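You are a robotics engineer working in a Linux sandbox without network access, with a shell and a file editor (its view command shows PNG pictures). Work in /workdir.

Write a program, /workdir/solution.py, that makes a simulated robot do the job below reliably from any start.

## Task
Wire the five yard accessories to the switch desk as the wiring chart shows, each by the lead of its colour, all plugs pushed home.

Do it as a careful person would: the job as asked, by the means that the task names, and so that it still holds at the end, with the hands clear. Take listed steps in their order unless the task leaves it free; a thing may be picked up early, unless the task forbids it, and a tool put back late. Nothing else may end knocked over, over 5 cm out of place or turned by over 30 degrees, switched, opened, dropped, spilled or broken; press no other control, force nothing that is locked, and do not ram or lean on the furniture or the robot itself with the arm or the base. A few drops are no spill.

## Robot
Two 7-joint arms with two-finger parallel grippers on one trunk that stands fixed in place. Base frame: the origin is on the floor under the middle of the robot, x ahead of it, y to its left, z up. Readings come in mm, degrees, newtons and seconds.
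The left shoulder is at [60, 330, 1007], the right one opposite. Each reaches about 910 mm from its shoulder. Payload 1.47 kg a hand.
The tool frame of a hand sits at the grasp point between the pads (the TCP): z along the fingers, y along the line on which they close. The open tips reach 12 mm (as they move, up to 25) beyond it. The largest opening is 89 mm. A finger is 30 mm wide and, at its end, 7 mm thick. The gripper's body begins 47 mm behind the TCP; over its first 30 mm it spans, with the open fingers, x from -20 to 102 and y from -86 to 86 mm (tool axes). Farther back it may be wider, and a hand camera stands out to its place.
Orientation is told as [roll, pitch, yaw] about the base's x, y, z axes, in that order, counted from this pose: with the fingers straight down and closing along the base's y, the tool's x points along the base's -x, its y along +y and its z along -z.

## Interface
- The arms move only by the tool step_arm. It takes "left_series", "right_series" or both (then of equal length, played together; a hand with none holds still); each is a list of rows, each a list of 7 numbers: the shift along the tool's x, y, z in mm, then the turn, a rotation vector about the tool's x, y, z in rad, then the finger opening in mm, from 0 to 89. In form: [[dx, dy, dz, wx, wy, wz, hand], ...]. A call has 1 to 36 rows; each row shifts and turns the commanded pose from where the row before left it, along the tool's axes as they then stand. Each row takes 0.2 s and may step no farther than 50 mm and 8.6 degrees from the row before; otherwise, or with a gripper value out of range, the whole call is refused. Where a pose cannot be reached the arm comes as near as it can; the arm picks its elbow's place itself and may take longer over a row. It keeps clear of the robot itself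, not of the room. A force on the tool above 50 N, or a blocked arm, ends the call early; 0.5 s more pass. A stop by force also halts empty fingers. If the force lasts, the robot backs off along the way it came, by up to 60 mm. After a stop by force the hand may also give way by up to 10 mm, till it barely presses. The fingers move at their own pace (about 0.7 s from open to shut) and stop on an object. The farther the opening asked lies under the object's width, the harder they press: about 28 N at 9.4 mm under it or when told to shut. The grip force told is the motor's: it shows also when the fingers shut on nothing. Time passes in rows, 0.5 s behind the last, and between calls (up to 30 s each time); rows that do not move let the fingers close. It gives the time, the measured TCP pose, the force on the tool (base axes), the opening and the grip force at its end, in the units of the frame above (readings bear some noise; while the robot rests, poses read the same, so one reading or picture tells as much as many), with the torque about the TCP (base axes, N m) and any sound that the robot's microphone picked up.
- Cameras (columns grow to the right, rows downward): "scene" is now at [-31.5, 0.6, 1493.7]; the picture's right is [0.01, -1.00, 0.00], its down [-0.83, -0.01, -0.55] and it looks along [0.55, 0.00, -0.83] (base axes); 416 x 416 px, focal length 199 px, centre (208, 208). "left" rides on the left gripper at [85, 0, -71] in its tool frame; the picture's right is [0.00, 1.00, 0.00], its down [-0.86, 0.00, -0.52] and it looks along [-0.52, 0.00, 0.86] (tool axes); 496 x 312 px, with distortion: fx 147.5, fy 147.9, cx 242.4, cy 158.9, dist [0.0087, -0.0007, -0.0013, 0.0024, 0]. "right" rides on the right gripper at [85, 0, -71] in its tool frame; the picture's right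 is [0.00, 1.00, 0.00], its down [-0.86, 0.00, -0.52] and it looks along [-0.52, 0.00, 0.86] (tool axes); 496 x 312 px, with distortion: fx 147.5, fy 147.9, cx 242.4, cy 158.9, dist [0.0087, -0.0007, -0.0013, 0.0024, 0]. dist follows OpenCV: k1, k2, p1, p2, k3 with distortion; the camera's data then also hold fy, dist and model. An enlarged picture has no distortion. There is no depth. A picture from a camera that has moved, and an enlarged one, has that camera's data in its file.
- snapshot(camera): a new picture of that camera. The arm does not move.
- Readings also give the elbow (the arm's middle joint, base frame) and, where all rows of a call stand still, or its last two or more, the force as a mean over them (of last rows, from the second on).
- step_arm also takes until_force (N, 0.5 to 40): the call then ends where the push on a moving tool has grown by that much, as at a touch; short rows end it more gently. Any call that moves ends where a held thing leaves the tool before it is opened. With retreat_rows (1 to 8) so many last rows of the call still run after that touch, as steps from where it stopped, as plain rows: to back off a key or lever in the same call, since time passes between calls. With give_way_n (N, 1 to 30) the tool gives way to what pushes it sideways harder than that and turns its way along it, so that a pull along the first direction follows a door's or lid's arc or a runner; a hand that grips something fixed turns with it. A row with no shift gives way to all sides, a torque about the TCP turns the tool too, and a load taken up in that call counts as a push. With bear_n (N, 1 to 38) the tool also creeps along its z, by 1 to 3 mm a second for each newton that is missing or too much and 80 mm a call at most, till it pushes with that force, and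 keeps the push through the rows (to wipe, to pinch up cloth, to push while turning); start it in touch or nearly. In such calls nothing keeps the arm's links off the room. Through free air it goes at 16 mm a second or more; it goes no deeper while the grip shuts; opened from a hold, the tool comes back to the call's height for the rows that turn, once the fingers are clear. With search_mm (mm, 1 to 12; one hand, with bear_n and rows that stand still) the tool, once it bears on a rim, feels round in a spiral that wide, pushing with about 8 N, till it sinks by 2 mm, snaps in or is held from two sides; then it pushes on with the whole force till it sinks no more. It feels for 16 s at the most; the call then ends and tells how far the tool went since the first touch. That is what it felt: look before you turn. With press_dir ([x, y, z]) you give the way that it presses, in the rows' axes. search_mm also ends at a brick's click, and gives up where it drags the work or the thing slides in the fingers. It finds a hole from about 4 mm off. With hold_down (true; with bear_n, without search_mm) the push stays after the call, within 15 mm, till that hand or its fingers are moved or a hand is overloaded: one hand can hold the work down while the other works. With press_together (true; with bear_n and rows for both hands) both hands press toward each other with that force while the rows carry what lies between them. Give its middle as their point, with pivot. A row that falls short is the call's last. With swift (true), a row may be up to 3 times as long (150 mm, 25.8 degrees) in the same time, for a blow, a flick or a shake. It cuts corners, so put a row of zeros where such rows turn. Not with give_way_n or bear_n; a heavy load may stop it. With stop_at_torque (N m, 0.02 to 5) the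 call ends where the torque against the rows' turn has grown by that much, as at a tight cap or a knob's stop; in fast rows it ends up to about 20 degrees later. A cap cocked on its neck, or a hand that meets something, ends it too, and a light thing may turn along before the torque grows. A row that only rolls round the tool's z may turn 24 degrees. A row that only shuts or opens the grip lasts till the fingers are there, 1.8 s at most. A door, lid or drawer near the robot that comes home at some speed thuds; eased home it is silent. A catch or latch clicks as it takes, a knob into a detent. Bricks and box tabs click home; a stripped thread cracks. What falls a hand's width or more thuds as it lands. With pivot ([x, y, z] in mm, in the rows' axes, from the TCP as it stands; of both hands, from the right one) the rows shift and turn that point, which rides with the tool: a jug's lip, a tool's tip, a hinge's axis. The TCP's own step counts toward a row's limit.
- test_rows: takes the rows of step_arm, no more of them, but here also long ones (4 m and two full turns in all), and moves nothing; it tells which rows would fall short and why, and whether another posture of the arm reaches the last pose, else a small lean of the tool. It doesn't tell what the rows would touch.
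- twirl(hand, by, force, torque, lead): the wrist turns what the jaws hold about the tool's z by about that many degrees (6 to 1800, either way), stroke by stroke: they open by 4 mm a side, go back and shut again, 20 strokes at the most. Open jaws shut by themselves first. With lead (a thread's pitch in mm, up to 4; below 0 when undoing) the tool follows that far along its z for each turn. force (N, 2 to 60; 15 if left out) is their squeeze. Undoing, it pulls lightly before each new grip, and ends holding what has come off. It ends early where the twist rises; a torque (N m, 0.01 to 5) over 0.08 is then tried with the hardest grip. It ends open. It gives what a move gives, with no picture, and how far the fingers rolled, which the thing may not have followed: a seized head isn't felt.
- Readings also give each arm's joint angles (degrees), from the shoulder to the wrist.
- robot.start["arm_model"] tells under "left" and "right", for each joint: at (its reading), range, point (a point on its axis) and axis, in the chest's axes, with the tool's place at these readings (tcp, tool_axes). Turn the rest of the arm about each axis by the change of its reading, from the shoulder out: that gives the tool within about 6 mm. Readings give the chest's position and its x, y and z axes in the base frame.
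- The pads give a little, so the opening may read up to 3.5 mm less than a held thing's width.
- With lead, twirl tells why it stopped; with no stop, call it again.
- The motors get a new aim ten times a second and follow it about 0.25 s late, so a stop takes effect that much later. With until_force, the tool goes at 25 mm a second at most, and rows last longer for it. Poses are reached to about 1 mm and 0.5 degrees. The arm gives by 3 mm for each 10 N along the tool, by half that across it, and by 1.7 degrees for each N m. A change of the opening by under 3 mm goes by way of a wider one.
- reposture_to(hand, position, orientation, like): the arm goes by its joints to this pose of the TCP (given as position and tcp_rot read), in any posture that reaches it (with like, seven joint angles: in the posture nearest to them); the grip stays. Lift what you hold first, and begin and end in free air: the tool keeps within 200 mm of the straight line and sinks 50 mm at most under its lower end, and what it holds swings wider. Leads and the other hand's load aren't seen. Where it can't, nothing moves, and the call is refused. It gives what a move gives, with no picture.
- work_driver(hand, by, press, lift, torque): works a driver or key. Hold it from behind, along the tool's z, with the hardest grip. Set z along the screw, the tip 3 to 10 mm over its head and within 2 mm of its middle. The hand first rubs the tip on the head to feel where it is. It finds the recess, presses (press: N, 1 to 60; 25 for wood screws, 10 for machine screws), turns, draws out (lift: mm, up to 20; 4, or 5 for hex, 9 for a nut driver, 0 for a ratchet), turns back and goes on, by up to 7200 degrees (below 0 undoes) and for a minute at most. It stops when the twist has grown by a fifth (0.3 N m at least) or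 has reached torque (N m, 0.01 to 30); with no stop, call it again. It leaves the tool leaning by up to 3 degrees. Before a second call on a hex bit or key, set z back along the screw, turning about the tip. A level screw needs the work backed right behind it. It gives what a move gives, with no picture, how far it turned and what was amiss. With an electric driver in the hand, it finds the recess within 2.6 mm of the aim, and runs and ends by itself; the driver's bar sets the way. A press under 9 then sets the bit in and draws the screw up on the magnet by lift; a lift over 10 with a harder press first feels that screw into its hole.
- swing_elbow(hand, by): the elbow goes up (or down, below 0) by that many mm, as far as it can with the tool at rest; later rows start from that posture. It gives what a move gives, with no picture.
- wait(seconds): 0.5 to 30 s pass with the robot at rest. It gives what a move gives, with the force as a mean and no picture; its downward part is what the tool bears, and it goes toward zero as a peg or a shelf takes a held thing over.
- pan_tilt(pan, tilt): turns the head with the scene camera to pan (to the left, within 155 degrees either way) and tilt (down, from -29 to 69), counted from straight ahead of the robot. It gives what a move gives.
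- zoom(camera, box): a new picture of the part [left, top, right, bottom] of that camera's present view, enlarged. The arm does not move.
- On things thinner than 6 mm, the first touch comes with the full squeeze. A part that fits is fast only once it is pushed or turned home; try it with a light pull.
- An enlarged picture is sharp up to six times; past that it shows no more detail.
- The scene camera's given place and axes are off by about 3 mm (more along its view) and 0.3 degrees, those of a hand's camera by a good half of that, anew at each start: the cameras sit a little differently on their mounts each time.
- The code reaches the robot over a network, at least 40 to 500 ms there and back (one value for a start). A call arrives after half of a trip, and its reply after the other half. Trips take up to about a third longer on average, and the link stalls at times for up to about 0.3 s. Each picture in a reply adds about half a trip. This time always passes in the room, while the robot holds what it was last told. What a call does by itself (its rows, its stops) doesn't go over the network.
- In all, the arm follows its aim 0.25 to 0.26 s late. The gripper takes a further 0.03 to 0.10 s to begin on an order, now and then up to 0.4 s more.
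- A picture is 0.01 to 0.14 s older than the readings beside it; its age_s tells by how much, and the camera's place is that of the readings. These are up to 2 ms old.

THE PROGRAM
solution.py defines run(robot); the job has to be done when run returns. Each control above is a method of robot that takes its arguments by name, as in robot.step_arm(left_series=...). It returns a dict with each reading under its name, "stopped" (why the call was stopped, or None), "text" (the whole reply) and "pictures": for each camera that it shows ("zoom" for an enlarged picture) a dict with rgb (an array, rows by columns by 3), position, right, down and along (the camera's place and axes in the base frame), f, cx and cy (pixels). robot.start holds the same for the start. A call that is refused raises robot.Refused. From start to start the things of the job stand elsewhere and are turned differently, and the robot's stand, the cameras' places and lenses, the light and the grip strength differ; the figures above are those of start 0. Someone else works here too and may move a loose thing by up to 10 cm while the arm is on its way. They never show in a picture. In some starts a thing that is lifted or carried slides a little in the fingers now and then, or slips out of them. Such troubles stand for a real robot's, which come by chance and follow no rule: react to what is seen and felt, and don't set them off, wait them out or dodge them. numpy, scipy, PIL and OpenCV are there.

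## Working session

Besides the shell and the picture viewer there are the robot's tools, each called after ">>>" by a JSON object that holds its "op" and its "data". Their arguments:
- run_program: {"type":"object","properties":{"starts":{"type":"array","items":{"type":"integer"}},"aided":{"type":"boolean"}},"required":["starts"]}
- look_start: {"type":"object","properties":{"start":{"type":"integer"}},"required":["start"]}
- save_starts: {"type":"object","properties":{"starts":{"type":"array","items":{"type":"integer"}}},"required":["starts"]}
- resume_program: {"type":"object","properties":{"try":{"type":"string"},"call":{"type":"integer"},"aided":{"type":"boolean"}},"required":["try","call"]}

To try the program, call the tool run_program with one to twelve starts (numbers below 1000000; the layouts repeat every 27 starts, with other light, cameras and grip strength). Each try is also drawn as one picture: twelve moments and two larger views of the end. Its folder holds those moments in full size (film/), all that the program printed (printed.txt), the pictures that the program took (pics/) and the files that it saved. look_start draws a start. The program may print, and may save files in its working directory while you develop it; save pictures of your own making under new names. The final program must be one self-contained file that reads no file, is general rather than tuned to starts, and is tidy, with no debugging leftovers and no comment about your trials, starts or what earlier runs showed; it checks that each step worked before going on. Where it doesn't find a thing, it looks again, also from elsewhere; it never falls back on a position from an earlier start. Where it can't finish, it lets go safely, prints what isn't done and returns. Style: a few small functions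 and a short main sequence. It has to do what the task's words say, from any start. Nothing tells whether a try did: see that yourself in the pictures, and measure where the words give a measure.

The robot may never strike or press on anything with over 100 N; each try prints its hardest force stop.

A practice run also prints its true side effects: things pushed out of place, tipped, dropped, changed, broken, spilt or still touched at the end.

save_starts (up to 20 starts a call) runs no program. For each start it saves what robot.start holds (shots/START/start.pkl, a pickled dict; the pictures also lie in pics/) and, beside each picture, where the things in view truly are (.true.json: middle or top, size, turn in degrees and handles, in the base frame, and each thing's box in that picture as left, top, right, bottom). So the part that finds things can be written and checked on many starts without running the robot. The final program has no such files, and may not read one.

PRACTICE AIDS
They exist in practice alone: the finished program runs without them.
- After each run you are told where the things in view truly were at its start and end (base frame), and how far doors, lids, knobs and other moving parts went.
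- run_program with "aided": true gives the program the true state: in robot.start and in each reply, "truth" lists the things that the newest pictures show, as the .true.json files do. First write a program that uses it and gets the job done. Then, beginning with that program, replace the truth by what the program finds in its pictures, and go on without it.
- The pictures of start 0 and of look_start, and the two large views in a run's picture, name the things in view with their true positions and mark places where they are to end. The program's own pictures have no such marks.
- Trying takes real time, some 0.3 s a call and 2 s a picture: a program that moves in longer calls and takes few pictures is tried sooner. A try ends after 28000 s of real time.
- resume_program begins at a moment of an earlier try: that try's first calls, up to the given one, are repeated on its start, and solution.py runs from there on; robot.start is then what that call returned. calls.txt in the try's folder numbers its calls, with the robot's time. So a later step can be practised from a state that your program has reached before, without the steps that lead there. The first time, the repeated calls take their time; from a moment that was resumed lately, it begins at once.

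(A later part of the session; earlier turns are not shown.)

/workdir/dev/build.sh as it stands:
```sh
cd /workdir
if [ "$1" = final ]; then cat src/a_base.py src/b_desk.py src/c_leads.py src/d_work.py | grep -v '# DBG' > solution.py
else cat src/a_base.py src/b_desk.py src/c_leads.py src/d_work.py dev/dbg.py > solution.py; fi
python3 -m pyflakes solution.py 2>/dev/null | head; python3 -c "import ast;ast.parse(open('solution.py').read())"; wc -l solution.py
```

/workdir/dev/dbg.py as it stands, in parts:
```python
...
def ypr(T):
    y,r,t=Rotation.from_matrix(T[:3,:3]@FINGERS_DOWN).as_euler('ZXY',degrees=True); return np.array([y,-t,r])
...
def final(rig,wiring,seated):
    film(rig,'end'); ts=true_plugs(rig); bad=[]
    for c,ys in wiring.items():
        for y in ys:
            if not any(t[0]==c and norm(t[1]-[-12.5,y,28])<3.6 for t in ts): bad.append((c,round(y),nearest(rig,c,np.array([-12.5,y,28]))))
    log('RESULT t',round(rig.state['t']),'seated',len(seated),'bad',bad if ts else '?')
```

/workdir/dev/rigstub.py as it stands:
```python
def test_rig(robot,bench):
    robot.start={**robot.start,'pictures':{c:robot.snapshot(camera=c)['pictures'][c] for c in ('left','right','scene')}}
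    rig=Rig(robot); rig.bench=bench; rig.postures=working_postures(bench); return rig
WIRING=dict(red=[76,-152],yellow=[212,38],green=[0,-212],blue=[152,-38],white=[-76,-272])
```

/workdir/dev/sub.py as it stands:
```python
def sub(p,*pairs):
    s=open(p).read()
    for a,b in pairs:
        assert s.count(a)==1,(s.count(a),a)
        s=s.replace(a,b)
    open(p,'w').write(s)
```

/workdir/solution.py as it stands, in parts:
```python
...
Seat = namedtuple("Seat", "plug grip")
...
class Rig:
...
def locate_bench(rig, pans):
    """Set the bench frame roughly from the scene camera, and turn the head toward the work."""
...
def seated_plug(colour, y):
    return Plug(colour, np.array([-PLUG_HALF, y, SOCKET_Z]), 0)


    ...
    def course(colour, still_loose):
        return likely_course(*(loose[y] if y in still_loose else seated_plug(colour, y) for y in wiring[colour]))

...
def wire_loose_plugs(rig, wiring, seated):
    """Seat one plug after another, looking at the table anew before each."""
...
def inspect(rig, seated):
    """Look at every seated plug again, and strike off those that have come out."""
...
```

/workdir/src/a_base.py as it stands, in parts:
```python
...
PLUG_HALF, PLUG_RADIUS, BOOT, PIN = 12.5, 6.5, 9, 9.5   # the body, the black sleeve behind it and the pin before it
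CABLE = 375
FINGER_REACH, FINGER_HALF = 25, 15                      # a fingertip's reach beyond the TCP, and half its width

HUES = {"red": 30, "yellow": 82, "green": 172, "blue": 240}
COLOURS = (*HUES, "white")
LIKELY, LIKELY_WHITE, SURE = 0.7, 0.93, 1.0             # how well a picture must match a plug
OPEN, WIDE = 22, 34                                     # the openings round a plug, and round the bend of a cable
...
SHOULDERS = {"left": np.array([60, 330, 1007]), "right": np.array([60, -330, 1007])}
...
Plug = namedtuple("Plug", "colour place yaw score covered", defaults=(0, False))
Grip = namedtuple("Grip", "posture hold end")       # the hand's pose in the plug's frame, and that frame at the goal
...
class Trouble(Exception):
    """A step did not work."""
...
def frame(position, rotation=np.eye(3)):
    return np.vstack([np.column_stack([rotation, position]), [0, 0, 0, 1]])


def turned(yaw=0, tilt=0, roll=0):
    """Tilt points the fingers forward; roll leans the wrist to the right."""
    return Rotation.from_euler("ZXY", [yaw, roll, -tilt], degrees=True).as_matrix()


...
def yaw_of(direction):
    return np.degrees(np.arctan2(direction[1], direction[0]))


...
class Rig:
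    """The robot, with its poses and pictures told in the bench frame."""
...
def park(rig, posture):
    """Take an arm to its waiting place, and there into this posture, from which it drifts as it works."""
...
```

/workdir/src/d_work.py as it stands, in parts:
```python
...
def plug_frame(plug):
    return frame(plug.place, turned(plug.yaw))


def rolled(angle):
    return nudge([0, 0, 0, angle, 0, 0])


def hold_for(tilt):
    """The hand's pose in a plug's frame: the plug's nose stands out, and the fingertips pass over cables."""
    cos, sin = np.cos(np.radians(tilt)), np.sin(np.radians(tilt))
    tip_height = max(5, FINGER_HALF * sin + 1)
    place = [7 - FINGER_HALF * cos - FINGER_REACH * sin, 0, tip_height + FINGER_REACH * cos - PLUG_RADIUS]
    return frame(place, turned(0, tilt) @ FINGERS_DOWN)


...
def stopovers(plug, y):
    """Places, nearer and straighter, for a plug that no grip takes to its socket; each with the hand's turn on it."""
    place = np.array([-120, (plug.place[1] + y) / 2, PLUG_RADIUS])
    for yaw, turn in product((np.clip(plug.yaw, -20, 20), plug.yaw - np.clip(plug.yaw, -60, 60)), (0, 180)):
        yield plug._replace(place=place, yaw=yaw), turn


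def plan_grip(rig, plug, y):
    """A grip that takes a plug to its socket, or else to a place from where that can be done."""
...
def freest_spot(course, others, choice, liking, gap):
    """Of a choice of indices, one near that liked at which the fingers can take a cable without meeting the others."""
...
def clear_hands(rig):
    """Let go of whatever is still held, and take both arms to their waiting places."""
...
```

View /workdir/dev/m.png

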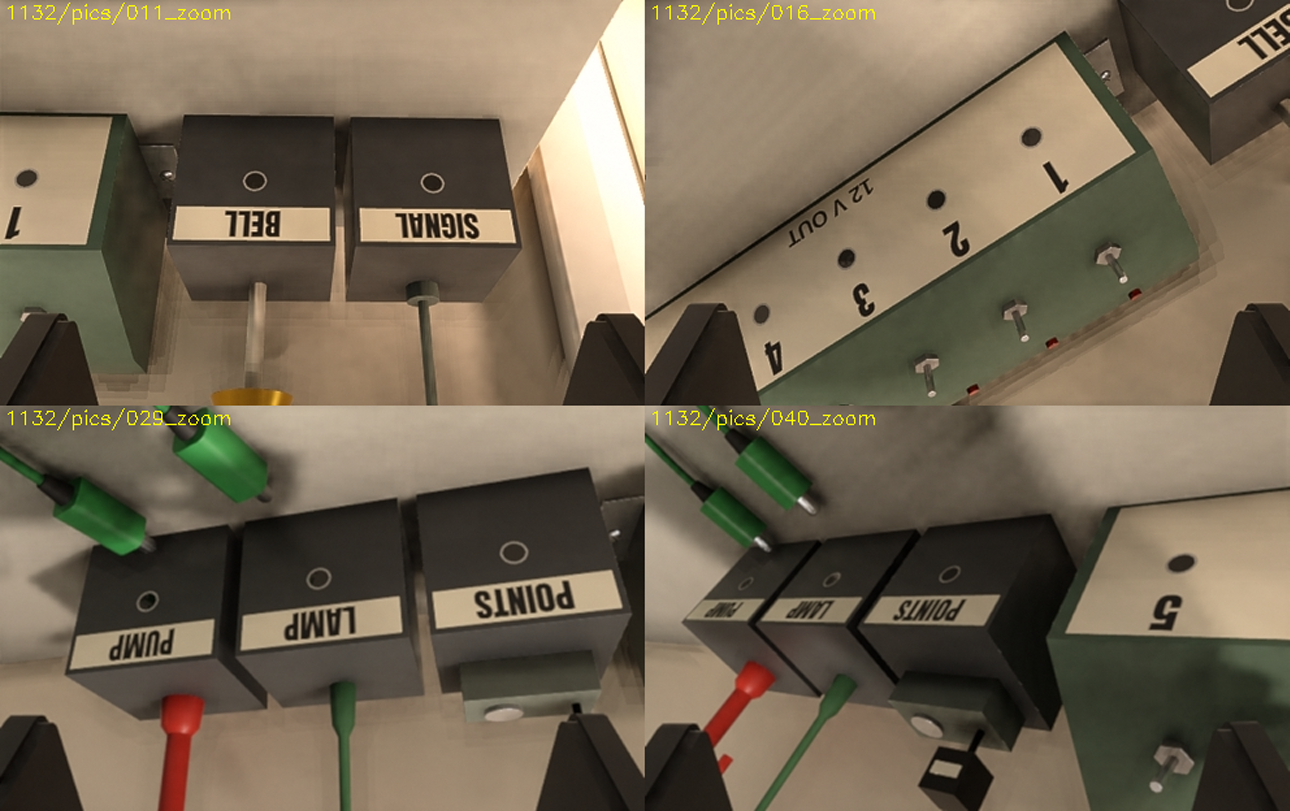

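```bash
cd /workdir && cat dev/sub.py && grep -n "def plan_grip" -A 9 src/d_work.py && grep -n "def wire_plug" -A 14 src/d_work.py && grep -n "def choose_grip" -A 18 src/d_work.py && grep -n "def move" -A 9 src/a_base.py && grep -n "def drag_clear" -A 6 src/d_work.py
```

```text
def sub(p,*pairs):
    s=open(p).read()
    for a,b in pairs:
        assert s.count(a)==1,(s.count(a),a)
        s=s.replace(a,b)
    open(p,'w').write(s)
171:def plan_grip(rig, plug, y):
172-    """A grip that takes a plug to its socket, or else to a place from where that can be done."""
173-    for goal, turn in [(seated_plug(plug.colour, y), 0), *stopovers(plug, y)]:
174-        grip = choose_grip(rig, plug, goal, turn)
175-        if grip:
176-            return grip
177-    raise Trouble(f"the {plug.colour} plug is out of reach")
178-
179-
180-def carry_plug(rig, plug, y, grip, seated):
339:def wire_plug(rig, plug, y, ends, seated, attempt):
340-    """Wire a loose plug; but at every third attempt, and at first where a cable lies on it, only draw it clear."""
341-    if attempt % 3:
342-        grip = plan_grip(rig, plug, y)
343-        plug = hover_over(rig, grip.posture.hand, plug, grip.hold, seated)
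344-        log("  covered", plug.covered) if plug.covered else None  # DBG
345-        if attempt > 4 or not plug.covered:
346-            carry_plug(rig, plug, y, grip, seated)
347-            return
348-        clear_hands(rig)
349-    drag_clear(rig, plug, ends)
350-
351-
352-def wire_loose_plugs(rig, wiring, seated):
353-    """Seat one plug after another, looking at the table anew before each."""
34:def choose_grip(rig, plug, goal, turn):
35-    """A grip with which the whole move is in reach, with the hand turned so on the plug; None if there is none."""
36-    def strain(posture):
37-        shoulder = inv(rig.bench) @ [*SHOULDERS[posture.hand], 1]
38-        return max(norm(end.place - shoulder[:3]) for end in (plug, goal)) + strangeness(rig, posture) / 100
39-
40-    rolls = (0, -15, -30) if goal.place[2] == SOCKET_Z else (0,)
41-    for roll, posture, tilt in product(rolls, sorted(rig.postures, key=strain), (8, 14, 20)):
42-        park(rig, posture)
43-        hold = rolled(0.4 * roll) @ frame(0 * Z, turned(turn)) @ hold_for(tilt)
44-        grip = Grip(posture, hold, plug_frame(goal) @ rolled(0.6 * roll))
45-        start, end = plug_frame(plug) @ hold, grip.end @ hold
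46-        hovers = [plug_frame(plug) @ frame([5, side, HOVER], turned(side)) @ hold for side in (-8, 8)]
47-        if rig.reaches(posture.hand, [above(start), *hovers, start, lifted(start), before(end), shifted(end, 12 * X),
48-                                      shifted(end, [5, 0, HOVER]), above(end)]):
49-            log("grip", posture.hand, posture.joints[6], "tilt", tilt, "roll", roll, "turn", turn, goal.place, goal.yaw)  # DBG
50-            return grip
51-    return None
52-
179:    def move(self, hand, *poses, step=40, within=20):
180-        rows = self.rows(hand, poses, step)
181-        for first in range(0, len(rows), 36):
182-            if self.step(hand, rows[first:first + 36]):
183-                raise Trouble(f"the {hand} arm was stopped: {self.state['stopped']}")
184-        if norm(self.pose(hand)[:3, 3] - poses[-1][:3, 3]) > within:
185-            raise Trouble(f"the {hand} arm fell short of its aim")
186-
187-    def settle(self, hand, pose, within):
188-        """Take up what the arm has stayed short of a pose."""
236:def drag_clear(rig, plug, ends):
237-    """Draw a plug that the fingers do not get at onto open table, by its cable."""
238-    others, course = other_leads(rig, plug.colour, ends), follow_cable(rig, [plug])
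239-    index = freest_spot(course, others, range(9, 30), 9, OPEN)
240-    anchors = [tail(end) for end in ends[plug.colour] if end.place[2] == SOCKET_Z]
241-
242-    def merit(end):
```

```bash
cd /workdir && python3 - <<'E'
exec(open('dev/sub.py').read())
sub('src/a_base.py',
("""FINGER_REACH, FINGER_HALF = 25, 15                      # a fingertip's reach beyond the TCP, and half its width
""","""FINGER_REACH, FINGER_HALF = 25, 15                      # a fingertip's reach beyond the TCP, and half its width
MODELS_X, MODELS_Z = 20, 140                            # where the models and switches begin, and how high they stand
GRIPPER_BODY = np.array([[x, y, -47, 1] for x in (-20, 102) for y in (-65, 65)])
"""),
("""                raise Trouble(f"the {hand} arm was stopped: {self.state['stopped']}")
""","""                raise Trouble(f"the {hand} arm was stopped: {self.state['stopped']}")
            if "leant" in self.state["text"]:
                raise Trouble(f"the {hand} arm touched something")
"""))
sub('src/d_work.py',
('''def choose_grip(rig, plug, goal, turn):
    """A grip with which the whole move is in reach, with the hand turned so on the plug; None if there is none."""
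''','''def has_room(rig, hand, pose):
    """Whether a pose keeps the gripper's body off the models and switches, and the left elbow off the wall.

    The elbow swings out when the hand is turned past the wrist's stop, at which it points along the arm.
    """
    x, _, z, _ = pose @ GRIPPER_BODY.T
    placed = rig.bench @ pose
    twist = yaw_of(-placed[:3, 0]) - yaw_of(placed[:3, 3] - SHOULDERS[hand])
    return not any((x > MODELS_X) & (z < MODELS_Z)) and (hand == "right" or 10 < twist % 360 < 250)


def choose_grip(rig, plug, goal, turn):
    """A grip with which the whole move is in reach, with the hand turned so on the plug; None if there is none."""
'''),
('''        park(rig, posture)
        hold = rolled(0.4 * roll) @ frame(0 * Z, turned(turn)) @ hold_for(tilt)
        grip = Grip(posture, hold, plug_frame(goal) @ rolled(0.6 * roll))
        start, end = plug_frame(plug) @ hold, grip.end @ hold
''','''        hold = rolled(0.4 * roll) @ frame(0 * Z, turned(turn)) @ hold_for(tilt)
        grip = Grip(posture, hold, plug_frame(goal) @ rolled(0.6 * roll))
        start, end = plug_frame(plug) @ hold, grip.end @ hold
        if not (has_room(rig, posture.hand, start) and has_room(rig, posture.hand, end)):
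            continue
        park(rig, posture)
'''),
('''    """A grip that takes a plug to its socket, or else to a place from where that can be done."""
    for goal, turn in [(seated_plug(plug.colour, y), 0), *stopovers(plug, y)]:
        grip = choose_grip(rig, plug, goal, turn)
        if grip:
            return grip
    raise Trouble(f"the {plug.colour} plug is out of reach")
''','''    """A grip that takes a plug to its socket, or else to a place from where that can be done; None if there is none."""
    goals = [(seated_plug(plug.colour, y), 0), *stopovers(plug, y)]
    return next(filter(None, (choose_grip(rig, plug, goal, turn) for goal, turn in goals)), None)
'''),
('''    """Wire a loose plug; but at every third attempt, and at first where a cable lies on it, only draw it clear."""
    if attempt % 3:
        grip = plan_grip(rig, plug, y)
''','''    """Wire a loose plug; but only draw it clear where no grip fits or a cable lies on it, and at every third try."""
    grip = plan_grip(rig, plug, y) if attempt % 3 else None
    if grip:
'''),
('''    index = freest_spot(course, others, range(9, 30), 9, OPEN)
''','''    on_open_table = [index for index in range(9, 30) if course[index, 0] < -55]
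    index = freest_spot(course, others, on_open_table or [30], 9, OPEN)
'''))
E
cat > dev/x13.py <<'E'
def run(robot):
    import random
    random.seed(1)
    square=robot.start.get('sq')
    rig=Rig(robot); clear_hands(rig); locate_bench(rig,(0,35,-35)); clear_hands(rig)
    for x,y,yaw,s in [(-112,-97,-100,76),(-150,200,-70,212),(-120,170,-40,152),(-150,120,-100,212),(-100,60,-130,38),(-45,100,-60,76),(-30,-60,-85,-38),(-30,150,80,152),(-60,-200,90,-212),(-80,0,170,0),(-180,150,175,152),(-150,-300,-120,-272),(-120,-150,130,-152),(-200,220,60,212),(-22,-212,20,-212),(-22,200,-25,212)]:
        g=plan_grip(rig,Plug('red',np.array([x,y,PLUG_RADIUS]),yaw),s)
        print((x,y,yaw,s),g and (g.posture.hand,round(g.posture.joints[6]),'hold',ypr(g.hold).round(),'end',g.end[:3,3].round(),round(yaw_of(g.end[:3,0]))))
E
bash dev/build.sh; cat dev/x13.py >> solution.py; awk 'length>120' src/*.py | grep -v DBG
```

```text
1192 solution.py
```

>>> {"op": "run_program", "data": {"starts": [25,14]}}

```text
start 25: the program ran to its end; ended at 50 s after 50 calls; force stops 0; side effects: none; picture: runs/056_start25/film.png
truly, at the start (base frame, mm): red lead middle [502.0, -118.0, 744.0]; red plug middle [581.0, -43.0, 746.0], turned 122.0 degrees; red plug middle [612.0, -82.0, 746.0], turned 122.0 degrees; yellow lead middle [367.0, 40.0, 743.0]; yellow plug middle [447.0, 121.0, 746.0], turned 122.0 degrees; yellow plug middle [475.0, 77.0, 746.0], turned 122.0 degrees; green lead middle [710.0, -178.0, 743.0]; green plug middle [734.0, -67.0, 746.0], turned 155.0 degrees; green plug middle [781.0, -90.0, 746.0], turned 155.0 degrees; blue lead middle [488.0, -44.0, 744.0]; blue plug middle [551.0, 51.0, 746.0], turned 136.0 degrees; blue plug middle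 [586.0, 15.0, 746.0], turned 125.0 degrees; white lead middle [274.0, 131.0, 742.0]; white plug middle [363.0, 201.0, 746.0], turned 115.0 degrees; white plug middle [385.0, 154.0, 746.0], turned 115.0 degrees; door lever middle [361.0, 519.0, 1021.0], turned to -0.0 degrees (shut 0.0, open 40.0)
truly, at the end (base frame, mm): red lead middle [502.0, -118.0, 744.0]; red plug middle [581.0, -43.0, 746.0], turned 122.0 degrees; red plug middle [612.0, -82.0, 746.0], turned 122.0 degrees; yellow lead middle [367.0, 40.0, 743.0]; yellow plug middle [447.0, 121.0, 746.0], turned 122.0 degrees; yellow plug middle [475.0, 77.0, 746.0], turned 122.0 degrees; green lead middle [710.0, -178.0, 743.0]; green plug middle [734.0, -67.0, 746.0], turned 155.0 degrees; green plug middle [781.0, -90.0, 746.0], turned 155.0 degrees; blue lead middle [488.0, -44.0, 744.0]; blue plug middle [551.0, 51.0, 746.0], turned 136.0 degrees; blue plug middle [586.0, 15.0, 746.0], turned 125.0 degrees; white lead middle [274.0, 131.0, 742.0]; white plug middle [363.0, 201.0, 746.0], turned 115.0 degrees; white plug middle [385.0, 154.0, 746.0], turned 115.0 degrees; door lever middle [361.0, 519.0, 1021.0], turned to -0.0 degrees (shut 0.0, open 40.0)
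truly, parts that move: door lever turns from 0 (shut) to 40 (open) degrees: -0 at the start, -0 to -0 on the way, -0 at the end
(-112, -97, -100, 76) ('right', -145, 'hold', array([-0.,  8.,  0.]), 'end', array([-12.,  76.,  28.]), 0)
(-150, 200, -70, 212) ('right', -145, 'hold', array([-0.,  8.,  0.]), 'end', array([-12., 212.,  28.]), 0)
(-120, 170, -40, 152) ('left', -140, 'hold', array([-0.,  8.,  0.]), 'end', array([-12., 152.,  28.]), 0)
(-150, 120, -100, 212) ('right', -145, 'hold', array([-0.,  8.,  0.]), 'end', array([-12., 212.,  28.]), 0)
(-100, 60, -130, 38) ('left', -140, 'hold', array([180.,   8.,   0.]), 'end', array([-120.,   49.,    6.]), -20)
(-45, 100, -60, 76) ('right', -145, 'hold', array([-0.,  8.,  0.]), 'end', array([-12.,  76.,  28.]), 0)
(-30, -60, -85, -38) None
(-30, 150, 80, 152) ('left', -140, 'hold', array([  0.,   8., -12.]), 'end', array([-12., 152.,  28.]), 0)
(-60, -200, 90, -212) ('right', 100, 'hold', array([-0.,  8.,  0.]), 'end', array([ -12., -212.,   28.]), 0)
(-80, 0, 170, 0) ('right', -145, 'hold', array([180.,   8.,   0.]), 'end', array([-120.,    0.,    6.]), 20)
(-180, 150, 175, 152) ('right', -145, 'hold', array([-0.,  8.,  0.]), 'end', array([-12., 152.,  28.]), 0)
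(-150, -300, -120, -272) ('right', -145, 'hold', array([-0., 14., -6.]), 'end', array([ -12., -272.,   28.]), 0)
(-120, -150, 130, -152) ('right', -145, 'hold', array([-0.,  8.,  0.]), 'end', array([ -12., -152.,   28.]), 0)
(-200, 220, 60, 212) ('right', 100, 'hold', array([-0.,  8.,  0.]), 'end', array([-12., 212.,  28.]), 0)
(-22, -212, 20, -212) ('right', 100, 'hold', array([-0.,  8.,  0.]), 'end', array([ -12., -212.,   28.]), 0)
(-22, 200, -25, 212) ('left', -140, 'hold', array([-0.,  8.,  0.]), 'end', array([-12., 212.,  28.]), 0)

start 14: the program ran to its end; ended at 56 s after 37 calls; force stops 0; side effects: none; picture: runs/056_start14/film.png
truly, at the start (base frame, mm): red lead middle [276.0, -294.0, 743.0]; red plug middle [381.0, -332.0, 746.0], turned 62.0 degrees; red plug middle [357.0, -376.0, 746.0], turned 56.0 degrees; yellow lead middle [305.0, -139.0, 743.0]; yellow plug middle [419.0, -138.0, 746.0], turned 78.0 degrees; yellow plug middle [407.0, -189.0, 746.0], turned 77.0 degrees; green lead middle [339.0, -511.0, 743.0]; green plug middle [452.0, -505.0, 746.0], turned 80.0 degrees; green plug middle [443.0, -556.0, 746.0], turned 80.0 degrees; blue lead middle [317.0, -240.0, 744.0]; blue plug middle [431.0, -231.0, 746.0], turned 83.0 degrees; blue plug middle [423.0, -283.0, 746.0], turned 79.0 degrees; white lead middle [292.0, -128.0, 745.0]; white plug middle [370.0, -44.0, 746.0], turned 126.0 degrees; white plug middle [397.0, -86.0, 747.0], turned 124.0 degrees; door lever middle [622.0, 211.0, 1021.0], turned to -0.0 degrees (shut 0.0, open 40.0)
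truly, at the end (base frame, mm): red lead middle [276.0, -294.0, 743.0]; red plug middle [381.0, -332.0, 746.0], turned 62.0 degrees; red plug middle [357.0, -376.0, 746.0], turned 56.0 degrees; yellow lead middle [305.0, -139.0, 743.0]; yellow plug middle [419.0, -138.0, 746.0], turned 78.0 degrees; yellow plug middle [407.0, -189.0, 746.0], turned 77.0 degrees; green lead middle [339.0, -511.0, 743.0]; green plug middle [452.0, -505.0, 746.0], turned 80.0 degrees; green plug middle [443.0, -556.0, 746.0], turned 80.0 degrees; blue lead middle [317.0, -240.0, 744.0]; blue plug middle [431.0, -231.0, 746.0], turned 83.0 degrees; blue plug middle [423.0, -283.0, 746.0], turned 79.0 degrees; white lead middle [292.0, -128.0, 745.0]; white plug middle [370.0, -44.0, 746.0], turned 126.0 degrees; white plug middle [397.0, -86.0, 747.0], turned 124.0 degrees
truly, parts that move: door lever turns from 0 (shut) to 40 (open) degrees: -0 at the start, -0 to -0 on the way, -0 at the end
(-112, -97, -100, 76) ('right', -145, 'hold', array([-0.,  8.,  0.]), 'end', array([-12.,  76.,  28.]), 0)
(-150, 200, -70, 212) ('right', -145, 'hold', array([-0.,  8.,  0.]), 'end', array([-12., 212.,  28.]), 0)
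(-120, 170, -40, 152) ('right', -145, 'hold', array([-0.,  8.,  0.]), 'end', array([-12., 152.,  28.]), 0)
(-150, 120, -100, 212) ('right', -145, 'hold', array([-0.,  8.,  0.]), 'end', array([-12., 212.,  28.]), 0)
(-100, 60, -130, 38) ('right', 100, 'hold', array([180.,   8.,   0.]), 'end', array([-120.,   49.,    6.]), -20)
(-45, 100, -60, 76) ('right', -145, 'hold', array([-0.,  8.,  0.]), 'end', array([-12.,  76.,  28.]), 0)
(-30, -60, -85, -38) None
(-30, 150, 80, 152) ('right', -145, 'hold', array([  0.,   8., -12.]), 'end', array([-12., 152.,  28.]), 0)
(-60, -200, 90, -212) ('right', -145, 'hold', array([-0.,  8.,  0.]), 'end', array([ -12., -212.,   28.]), 0)
(-80, 0, 170, 0) ('right', -145, 'hold', array([180.,   8.,   0.]), 'end', array([-120.,    0.,    6.]), 20)
(-180, 150, 175, 152) ('right', -145, 'hold', array([-0.,  8.,  0.]), 'end', array([-12., 152.,  28.]), 0)
(-150, -300, -120, -272) ('right', -145, 'hold', array([-0.,  8.,  0.]), 'end', array([ -12., -272.,   28.]), 0)
(-120, -150, 130, -152) ('right', -145, 'hold', array([-0.,  8.,  0.]), 'end', array([ -12., -152.,   28.]), 0)
(-200, 220, 60, 212) ('right', -145, 'hold', array([-0.,  8.,  0.]), 'end', array([-12., 212.,  28.]), 0)
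(-22, -212, 20, -212) ('right', -145, 'hold', array([-0.,  8.,  0.]), 'end', array([ -12., -212.,   28.]), 0)
(-22, 200, -25, 212) ('right', -145, 'hold', array([-0.,  8.,  0.]), 'end', array([-12., 212.,  28.]), 0)
```

```bash
cd /workdir && cat > dev/x14.py <<'E'
def run(robot):
    rig=test_rig(robot,frame([597.5,123.7,740],turned(45)))
    seated={y:Seat(seated_plug(c,y),Grip(rig.postures[0],hold_for(8),plug_frame(seated_plug(c,y)))) for c,ys in WIRING.items() for y in ys if y in (212,38,152,-38,-152)}
    wire_loose_plugs(rig,WIRING,seated); inspect(rig,seated); final(rig,WIRING,seated)
E
bash dev/build.sh; cat dev/rigstub.py dev/x14.py >> solution.py; cat dev/brief.sh
```

```text
1192 solution.py
# brief.sh run-prefix : condensed logs
cd /workdir
for r in runs/$1*; do echo "== $r"; python3 - $r <<'P'
import sys,re
o=[]; l=''; outs=[]
for l2 in open(sys.argv[1]+'/log.txt'):
    prev,l=l,l2.rstrip()
    if l.startswith('survey'):
        m=re.match(r'survey (\d+) \[(.*?)\] (\S+) .*\[(.*?)\]$',l); o.append(f'survey {m[1]} n={len(m[2].split())} fit {m[3]} [{m[4]}]')
    elif l.startswith('scan'):
        sc=l.split()[0]
        if 'BAD' in l: o.append(l[:260])
    elif l.startswith('plan'):
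        m=re.match(r'plan (\S+) (\w+) \[\s*(\S+)\s+(\S+).*\] (\S+) -> (\S+)',l); o.append(f'{sc} c{m[1]} {m[2]}({m[3][:-1]},{m[4][:-1]},{float(m[5]):.0f})->{m[6]}')
    elif l.startswith('grip'): w=l.split(); o[-1]+=f' {w[1][0].upper()}{"+" if int(w[2])>0 else ""} t{w[4]}'+(f' r{w[6]}' if w[6]!='0' else '')+('' if '28. ]' in l else ' STOPOVER '+' '.join(w[7:]))
    elif l.startswith('  sight'):
        m=re.search(r'score (\S+)',l)
        if m and o[-1].startswith('inspect'): o[-1]+=' '+l.split('[')[1].split()[0]
        if not m or float(m[1])<0.8: o[-1]+=' |'+l.split()[0]+(' '+m[1] if m else ' none')
    elif l.startswith('  push'):
        if prev.startswith('  pre') and 'True' in l or prev.startswith('  push') and 'True' in prev: pass
        else: o[-1]+=' |push '+l.split('[')[1].split()[0]+' '+l.split()[-1]
    elif l.startswith(('  pre','  hold')): pass
    elif l.startswith('aside'): o.append(re.sub(r'(\.\d)\d+',r'\1',l))
    elif l.startswith(('  bend','  pinch','TROUBLE','  ')): o[-1]+=' |'+l.strip()[:150]
    else: o.append(l[:260])
print('\n'.join(o))
P
done
```

>>> {"op": "resume_program", "data": {"try": "054_start1132", "call": 293}}

```text
start 1132: the program ran to its end; ended at 1451 s after 408 calls; force stops 0; side effects: none; picture: runs/057_start1132/film.png
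truly, at the start (base frame, mm): red lead middle [502.0, -118.0, 744.0]; red plug middle [581.0, -43.0, 746.0], turned 122.0 degrees; red plug middle [612.0, -82.0, 746.0], turned 122.0 degrees; yellow lead middle [367.0, 40.0, 743.0]; yellow plug middle [447.0, 121.0, 746.0], turned 122.0 degrees; yellow plug middle [475.0, 77.0, 746.0], turned 122.0 degrees; green lead middle [710.0, -178.0, 743.0]; green plug middle [734.0, -67.0, 746.0], turned 155.0 degrees; green plug middle [781.0, -90.0, 746.0], turned 155.0 degrees; blue lead middle [488.0, -44.0, 744.0]; blue plug middle [551.0, 51.0, 746.0], turned 136.0 degrees; blue plug middle [586.0, 15.0, 746.0], turned 125.0 degrees; white lead middle [274.0, 131.0, 742.0]; white plug middle [363.0, 201.0, 746.0], turned 115.0 degrees; white plug middle [385.0, 154.0, 746.0], turned 115.0 degrees; door lever middle [361.0, 519.0, 1021.0], turned to -0.0 degrees (shut 0.0, open 40.0)
truly, at the end (base frame, mm): red lead middle [549.0, 27.0, 754.0]; red plug middle [535.0, 168.0, 768.0], turned 135.0 degrees; red plug middle [696.0, 7.0, 768.0], turned 135.0 degrees; yellow lead middle [428.0, 131.0, 751.0]; yellow plug middle [439.0, 265.0, 768.0], turned 135.0 degrees; yellow plug middle [562.0, 142.0, 768.0], turned 135.0 degrees; green lead middle [594.0, -29.0, 753.0]; green plug middle [588.0, 115.0, 768.0], turned 135.0 degrees; green plug middle [738.0, -35.0, 768.0], turned 135.0 degrees; blue lead middle [482.0, 101.0, 754.0]; blue plug middle [481.0, 222.0, 768.0], turned 135.0 degrees; blue plug middle [615.0, 88.0, 768.0], turned 135.0 degrees; white lead middle [639.0, -74.0, 759.0]; white plug middle [642.0, 61.0, 768.0], turned 135.0 degrees; white plug middle [781.0, -78.0, 768.0], turned 135.0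 degrees; door lever middle [361.0, 519.0, 1021.0], turned to -0.0 degrees (shut 0.0, open 40.0)
truly, parts that move: door lever turns from 0 (shut) to 40 (open) degrees: -0 at the start, -0 to -0 on the way, -0 at the end; door turns from 0 (shut) to 100 (open) degrees: 0 at the start, 0 to 0 on the way, 0 at the end
Trying again: the right arm was stopped: stopped in row 6 (right hand): the held thing left the tool; the commanded pose is now the measured one.
```

```bash
cd /workdir && cat > dev/x15.py <<'E'
_has_room=has_room
def has_room(rig,hand,pose): return hand=='right' and _has_room(rig,hand,pose)
E
bash dev/build.sh; cat dev/x15.py >> solution.py; grep -E "^grip|CONTACT|HEARD|RESULT|covered" runs/057_start1132/log.txt | cut -c1-200
```

```text
1192 solution.py
grip right -145 tilt 8 roll 0 turn 0 [-12.5  76.   28. ] 0
grip right -145 tilt 8 roll 0 turn 0 [-12.5  76.   28. ] 0
grip right 100 tilt 8 roll 0 turn 0 [-12.5   0.   28. ] 0
grip right -145 tilt 8 roll 0 turn 0 [-100.1 -159.1    0. ] -53.07848275391818
grip right -145 tilt 20 roll 0 turn 0 [ -12.5 -212.    28. ] 0
grip right 100 tilt 8 roll -15 turn 0 [-12.5 -76.   28. ] 0
grip right -145 tilt 20 roll -15 turn 0 [ -12.5 -272.    28. ] 0
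RESULT t 1450 seated 10 bad ?
```

>>> {"op": "run_program", "data": {"starts": [25,23]}}

```text
start 25: the program ran to its end; ended at 665 s after 372 calls; force stops 0; side effects: none; picture: runs/058_start25/film.png
truly, at the start (base frame, mm): red lead middle [502.0, -118.0, 744.0]; red plug middle [581.0, -43.0, 746.0], turned 122.0 degrees; red plug middle [612.0, -82.0, 746.0], turned 122.0 degrees; yellow lead middle [367.0, 40.0, 743.0]; yellow plug middle [447.0, 121.0, 746.0], turned 122.0 degrees; yellow plug middle [475.0, 77.0, 746.0], turned 122.0 degrees; green lead middle [710.0, -178.0, 743.0]; green plug middle [734.0, -67.0, 746.0], turned 155.0 degrees; green plug middle [781.0, -90.0, 746.0], turned 155.0 degrees; blue lead middle [488.0, -44.0, 744.0]; blue plug middle [551.0, 51.0, 746.0], turned 136.0 degrees; blue plug middle [586.0, 15.0, 746.0], turned 125.0 degrees; white lead middle [274.0, 131.0, 742.0]; white plug middle [363.0, 201.0, 746.0], turned 115.0 degrees; white plug middle [385.0, 154.0, 746.0], turned 115.0 degrees; door lever middle [361.0, 519.0, 1021.0], turned to -0.0 degrees (shut 0.0, open 40.0)
truly, at the end (base frame, mm): red lead middle [542.0, 32.0, 754.0]; red plug middle [535.0, 168.0, 768.0], turned 135.0 degrees; red plug middle [696.0, 7.0, 768.0], turned 135.0 degrees; yellow lead middle [426.0, 133.0, 751.0]; yellow plug middle [439.0, 265.0, 768.0], turned 135.0 degrees; yellow plug middle [562.0, 142.0, 768.0], turned 135.0 degrees; green lead middle [594.0, -29.0, 754.0]; green plug middle [589.0, 115.0, 768.0], turned 135.0 degrees; green plug middle [738.0, -35.0, 768.0], turned 135.0 degrees; blue lead middle [482.0, 103.0, 755.0]; blue plug middle [481.0, 222.0, 768.0],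 turned 135.0 degrees; blue plug middle [615.0, 88.0, 768.0], turned 135.0 degrees; white lead middle [640.0, -75.0, 757.0]; white plug middle [642.0, 61.0, 768.0], turned 135.0 degrees; white plug middle [781.0, -78.0, 768.0], turned 136.0 degrees; door lever middle [361.0, 519.0, 1021.0], turned to -0.0 degrees (shut 0.0, open 40.0)
truly, parts that move: door lever turns from 0 (shut) to 40 (open) degrees: -0 at the start, -0 to -0 on the way, -0 at the end
All five leads are wired and pushed home.

start 23: the program ran to its end; ended at 671 s after 361 calls; force stops 0; side effects: none; picture: runs/058_start23/film.png
truly, at the start (base frame, mm): red lead middle [471.0, -46.0, 743.0]; red plug middle [572.0, 7.0, 746.0], turned 105.0 degrees; red plug middle [585.0, -44.0, 746.0], turned 105.0 degrees; yellow lead middle [397.0, 44.0, 743.0]; yellow plug middle [436.0, 151.0, 746.0], turned 147.0 degrees; yellow plug middle [479.0, 122.0, 746.0], turned 147.0 degrees; green lead middle [625.0, -110.0, 743.0]; green plug middle [712.0, -37.0, 746.0], turned 117.0 degrees; green plug middle [736.0, -83.0, 746.0], turned 117.0 degrees; blue lead middle [461.0, 75.0, 743.0]; blue plug middle [522.0, 167.0, 746.0], turned 134.0 degrees; blue plug middle [559.0, 130.0, 746.0], turned 134.0 degrees; white lead middle [322.0, 123.0, 743.0]; white plug middle [371.0, 226.0, 746.0], turned 141.0 degrees; white plug middle [411.0, 194.0, 746.0], turned 141.0 degrees; door lever middle [326.0, 554.0, 1021.0], turned to -0.0 degrees (shut 0.0, open 40.0)
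truly, at the end (base frame, mm): red lead middle [513.0, 56.0, 754.0]; red plug middle [499.0, 204.0, 768.0], turned 135.0 degrees; red plug middle [661.0, 42.0, 768.0], turned 135.0 degrees; yellow lead middle [391.0, 167.0, 753.0]; yellow plug middle [403.0, 300.0, 768.0], turned 135.0 degrees; yellow plug middle [526.0, 177.0, 768.0], turned 135.0 degrees; green lead middle [558.0, 6.0, 754.0]; green plug middle [553.0, 150.0, 768.0], turned 135.0 degrees; green plug middle [703.0, 0.0, 768.0], turned 135.0 degrees; blue lead middle [441.0, 121.0, 753.0]; blue plug middle [446.0, 258.0, 768.0], turned 135.0 degrees; blue plug middle [580.0, 123.0, 768.0], turned 135.0 degrees; white lead middle [606.0, -44.0, 753.0]; white plug middle [607.0, 96.0, 768.0], turned 135.0 degrees; white plug middle [746.0, -42.0, 768.0], turned 136.0 degrees; door lever middle [326.0, 554.0, 1021.0], turned to -0.0 degrees (shut 0.0, open 40.0)
truly, parts that move: door lever turns from 0 (shut) to 40 (open) degrees: -0 at the start, -0 to -0 on the way, -0 at the end
All five leads are wired and pushed home.
```

```bash
cd /workdir && bash dev/build.sh final; cp solution.py dev/final_v7.py; for r in runs/058*; do echo $r; grep -E "^grip|CONTACT|HEARD|RESULT|covered" $r/log.txt | cut -c1-200; done
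```

```text
1110 solution.py
runs/058_start23
grip right -145 tilt 8 roll 0 turn 0 [-12.5 210.2  28. ] 0
grip right -145 tilt 8 roll 0 turn 0 [-12.5 -37.4  28. ] 0
grip right -145 tilt 8 roll 0 turn 0 [-12.5 151.8  28. ] 0
grip right -145 tilt 8 roll 0 turn 0 [-12.5  37.3  28. ] 0
grip right -145 tilt 8 roll 0 turn 0 [ -12.5 -152.4   28. ] 0
grip right -145 tilt 8 roll 0 turn 0 [-12.5  74.6  28. ] 0
grip right -145 tilt 8 roll 0 turn 0 [-12.5   0.   28. ] 0
grip right -145 tilt 8 roll 0 turn 0 [ -12.5 -213.    28. ] 0
grip right 100 tilt 8 roll 0 turn 0 [-12.5 -75.2  28. ] 0
grip right -145 tilt 8 roll -15 turn 0 [ -12.5 -273.6   28. ] 0
RESULT t 671 seated 10 bad ?
runs/058_start25
grip right -145 tilt 8 roll 0 turn 0 [-12.5  37.9  28. ] 0
grip right -145 tilt 8 roll 0 turn 0 [-12.5 211.7  28. ] 0
grip right -145 tilt 8 roll 0 turn 0 [-12.5 151.7  28. ] 0
grip right -145 tilt 8 roll 0 turn 0 [-12.5 -37.9  28. ] 0
grip right -145 tilt 8 roll 0 turn 0 [-12.5  75.6  28. ] 0
grip right -145 tilt 8 roll 0 turn 0 [ -12.5 -151.6   28. ] 0
grip right 100 tilt 8 roll 0 turn 0 [-12.5   0.   28. ] 0
grip right -145 tilt 20 roll 0 turn 0 [ -12.5 -211.5   28. ] 0
grip right 100 tilt 8 roll -15 turn 0 [-12.5 -75.7  28. ] 0
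grip right -145 tilt 20 roll -15 turn 0 [ -12.5 -271.3   28. ] 0
RESULT t 665 seated 10 bad ?
```

```bash
cd /workdir && cmp solution.py dev/final_v7.py && echo same; bash dev/brief.sh 057 | cut -c1-260; grep -n "left the tool" -B6 -A2 runs/057_start1132/moves.txt | cut -c1-200; ls runs/057_start1132/*.pkl | xargs -n1 basename | tr '\n' ' ' | cut -c1-900
```

```text
same
== runs/057_start1132
scan02 c8.6 red(-110,-112,-100)->76 R t8 |TROUBLE the right arm was stopped: stopped in row 6 (right hand): the held thing left the tool; the commanded pose is now the measured one
scan08 c5.8 red(-85,-115,-80)->76 R t8
scan14 c5.8 green(-36,-232,20)->0 R+ t8
scan18 c3.4 green(-19,-267,-50)->-212
drag 9 [ -65.1 -219.7    0. ] -47.7498714675034 to [-100.1 -159.1    0. ] -53.07848275391818 36.5 R t8 STOPOVER turn 0 [-100.1 -159.1 0. ] -53.07848275391818 |bend 0.53 [-6.  3.  0.] |pinch [ -79.3 -209.3   27.2] 10.8 |pinch [ -79.3 -209.3   27.1] 2.2 |OUT 0.0
scan20 c3.4 green(-55,-215,-60)->-212 R t20
scan22 c3.4 white(-131,-411,50)->-76 R+ t8 r-15
scan24 c0.0 white(-108,-350,-80)->-272 R t20 r-15
RESULT t 1450 seated 10 bad ?
11-22 771.1 step_arm right [-107.6  -99.   101.5] [-100.2    8.2    0.1] F [ 0.4 -0.6 -0.3] gap 21.8 J [ 22.  36.  13.  90. -19.  57. -81.] el [-500.  -11.  476.] None []
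12-24 775.5 step_arm right [-109.3 -101.7   39.5] [-96.8   7.8   0. ] F [-0.1  0.5  0.7] gap 21.8 J [ 22.  41.  13.  92. -22.  49. -83.] el [-484.  -17.  456.] None []
13-25 776.5 step_arm right [-109.  -102.    40.3] [-96.8   7.8   0. ] F [ 0.   0.  -0.4] gap 21.8 J [ 22.  41.  13.  92. -21.  49. -83.] el [-484.  -17.  456.] None []
14-26 777.8 step_arm right [-110.7 -100.8   31.2] [-97.1   8.1  -0.1] F [0.9 0.1 1.9] gap 21.8 J [ 22.  41.  12.  92. -22.  48. -82.] el [-484.  -21.  454.] None []
15-27 778.7 step_arm right [-109.9 -101.4   29.9] [-97.1   8.1  -0.1] F [ 1.  -1.   1.4] gap 22.0 J [ 22.  42.  12.  92. -22.  48. -82.] el [-480.  -22.  452.] None []
16-28 781.0 step_arm right [-110.  -102.3   30.7] [-97.1   8.2  -0.1] F [ 0.1 -1.6  5. ] gap 13.2 J [ 22.  42.  12.  92. -22.  48. -82.] el [-482.  -20.  451.] None []
17:29 782.8 step_arm right [-118.4  -82.5   74.7] [-86.9   7.7  -0.2] F [-0.5 -0.4 -0.1] gap 0.0 J [ 20.  35.  16.  97. -22.  50. -90.] el [-506.  -15.  477.] stopped in row 6 (right hand): the held t
18-30 784.3 step_arm right [-118.9  -84.    74.8] [-87.1   7.8  -0.2] F [-0.8  0.6  0.2] gap 22.1 J [ 20.  35.  16.  96. -22.  50. -90.] el [-506.  -15.  477.] None []
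19-31 786.5 step_arm right [-120.1  -79.   118.8] [-87.1   7.8  -0.2] F [ 0.1 -0.   0.6] gap 22.1 J [ 20.  31.  18.  96. -20.  55. -92.] el [-522.   -9.  494.] None []
bend00.pkl end00.pkl over00.pkl pre00.pkl pre01.pkl pre02.pkl pre03.pkl pre04.pkl scan00.pkl scan01.pkl scan02.pkl scan03.pkl scan04.pkl scan05.pkl scan06.pkl scan07.pkl scan08.pkl scan09.pkl scan10.pkl scan11.pkl scan12.pkl scan13.pkl scan14.pkl scan15.pkl scan16.pkl scan17.pkl scan18.pkl scan19.pkl scan20.pkl scan21.pkl scan22.pkl scan23.pkl scan24.pkl scan25.pkl sight00.pkl sight01.pkl sight02.pkl sight03.pkl sight04.pkl sight05.pkl sight06.pkl sight07.pkl sight08.pkl sight09.pkl sight10.pkl sight11.pkl sight12.pkl sight13.pkl sight14.pkl sight15.pkl sight16.pkl sight17.pkl sight18.pkl sight19.pkl sight20.pkl sight21.pkl sight22.pkl sight23.pkl sight24.pkl sight25.pkl sight26.pkl sight27.pkl sight28.pkl sight29.pkl sight30.pkl sight31.pkl sight32.pkl sight33.pkl sight34.pkl sight35.pkl sight36.pkl 
```

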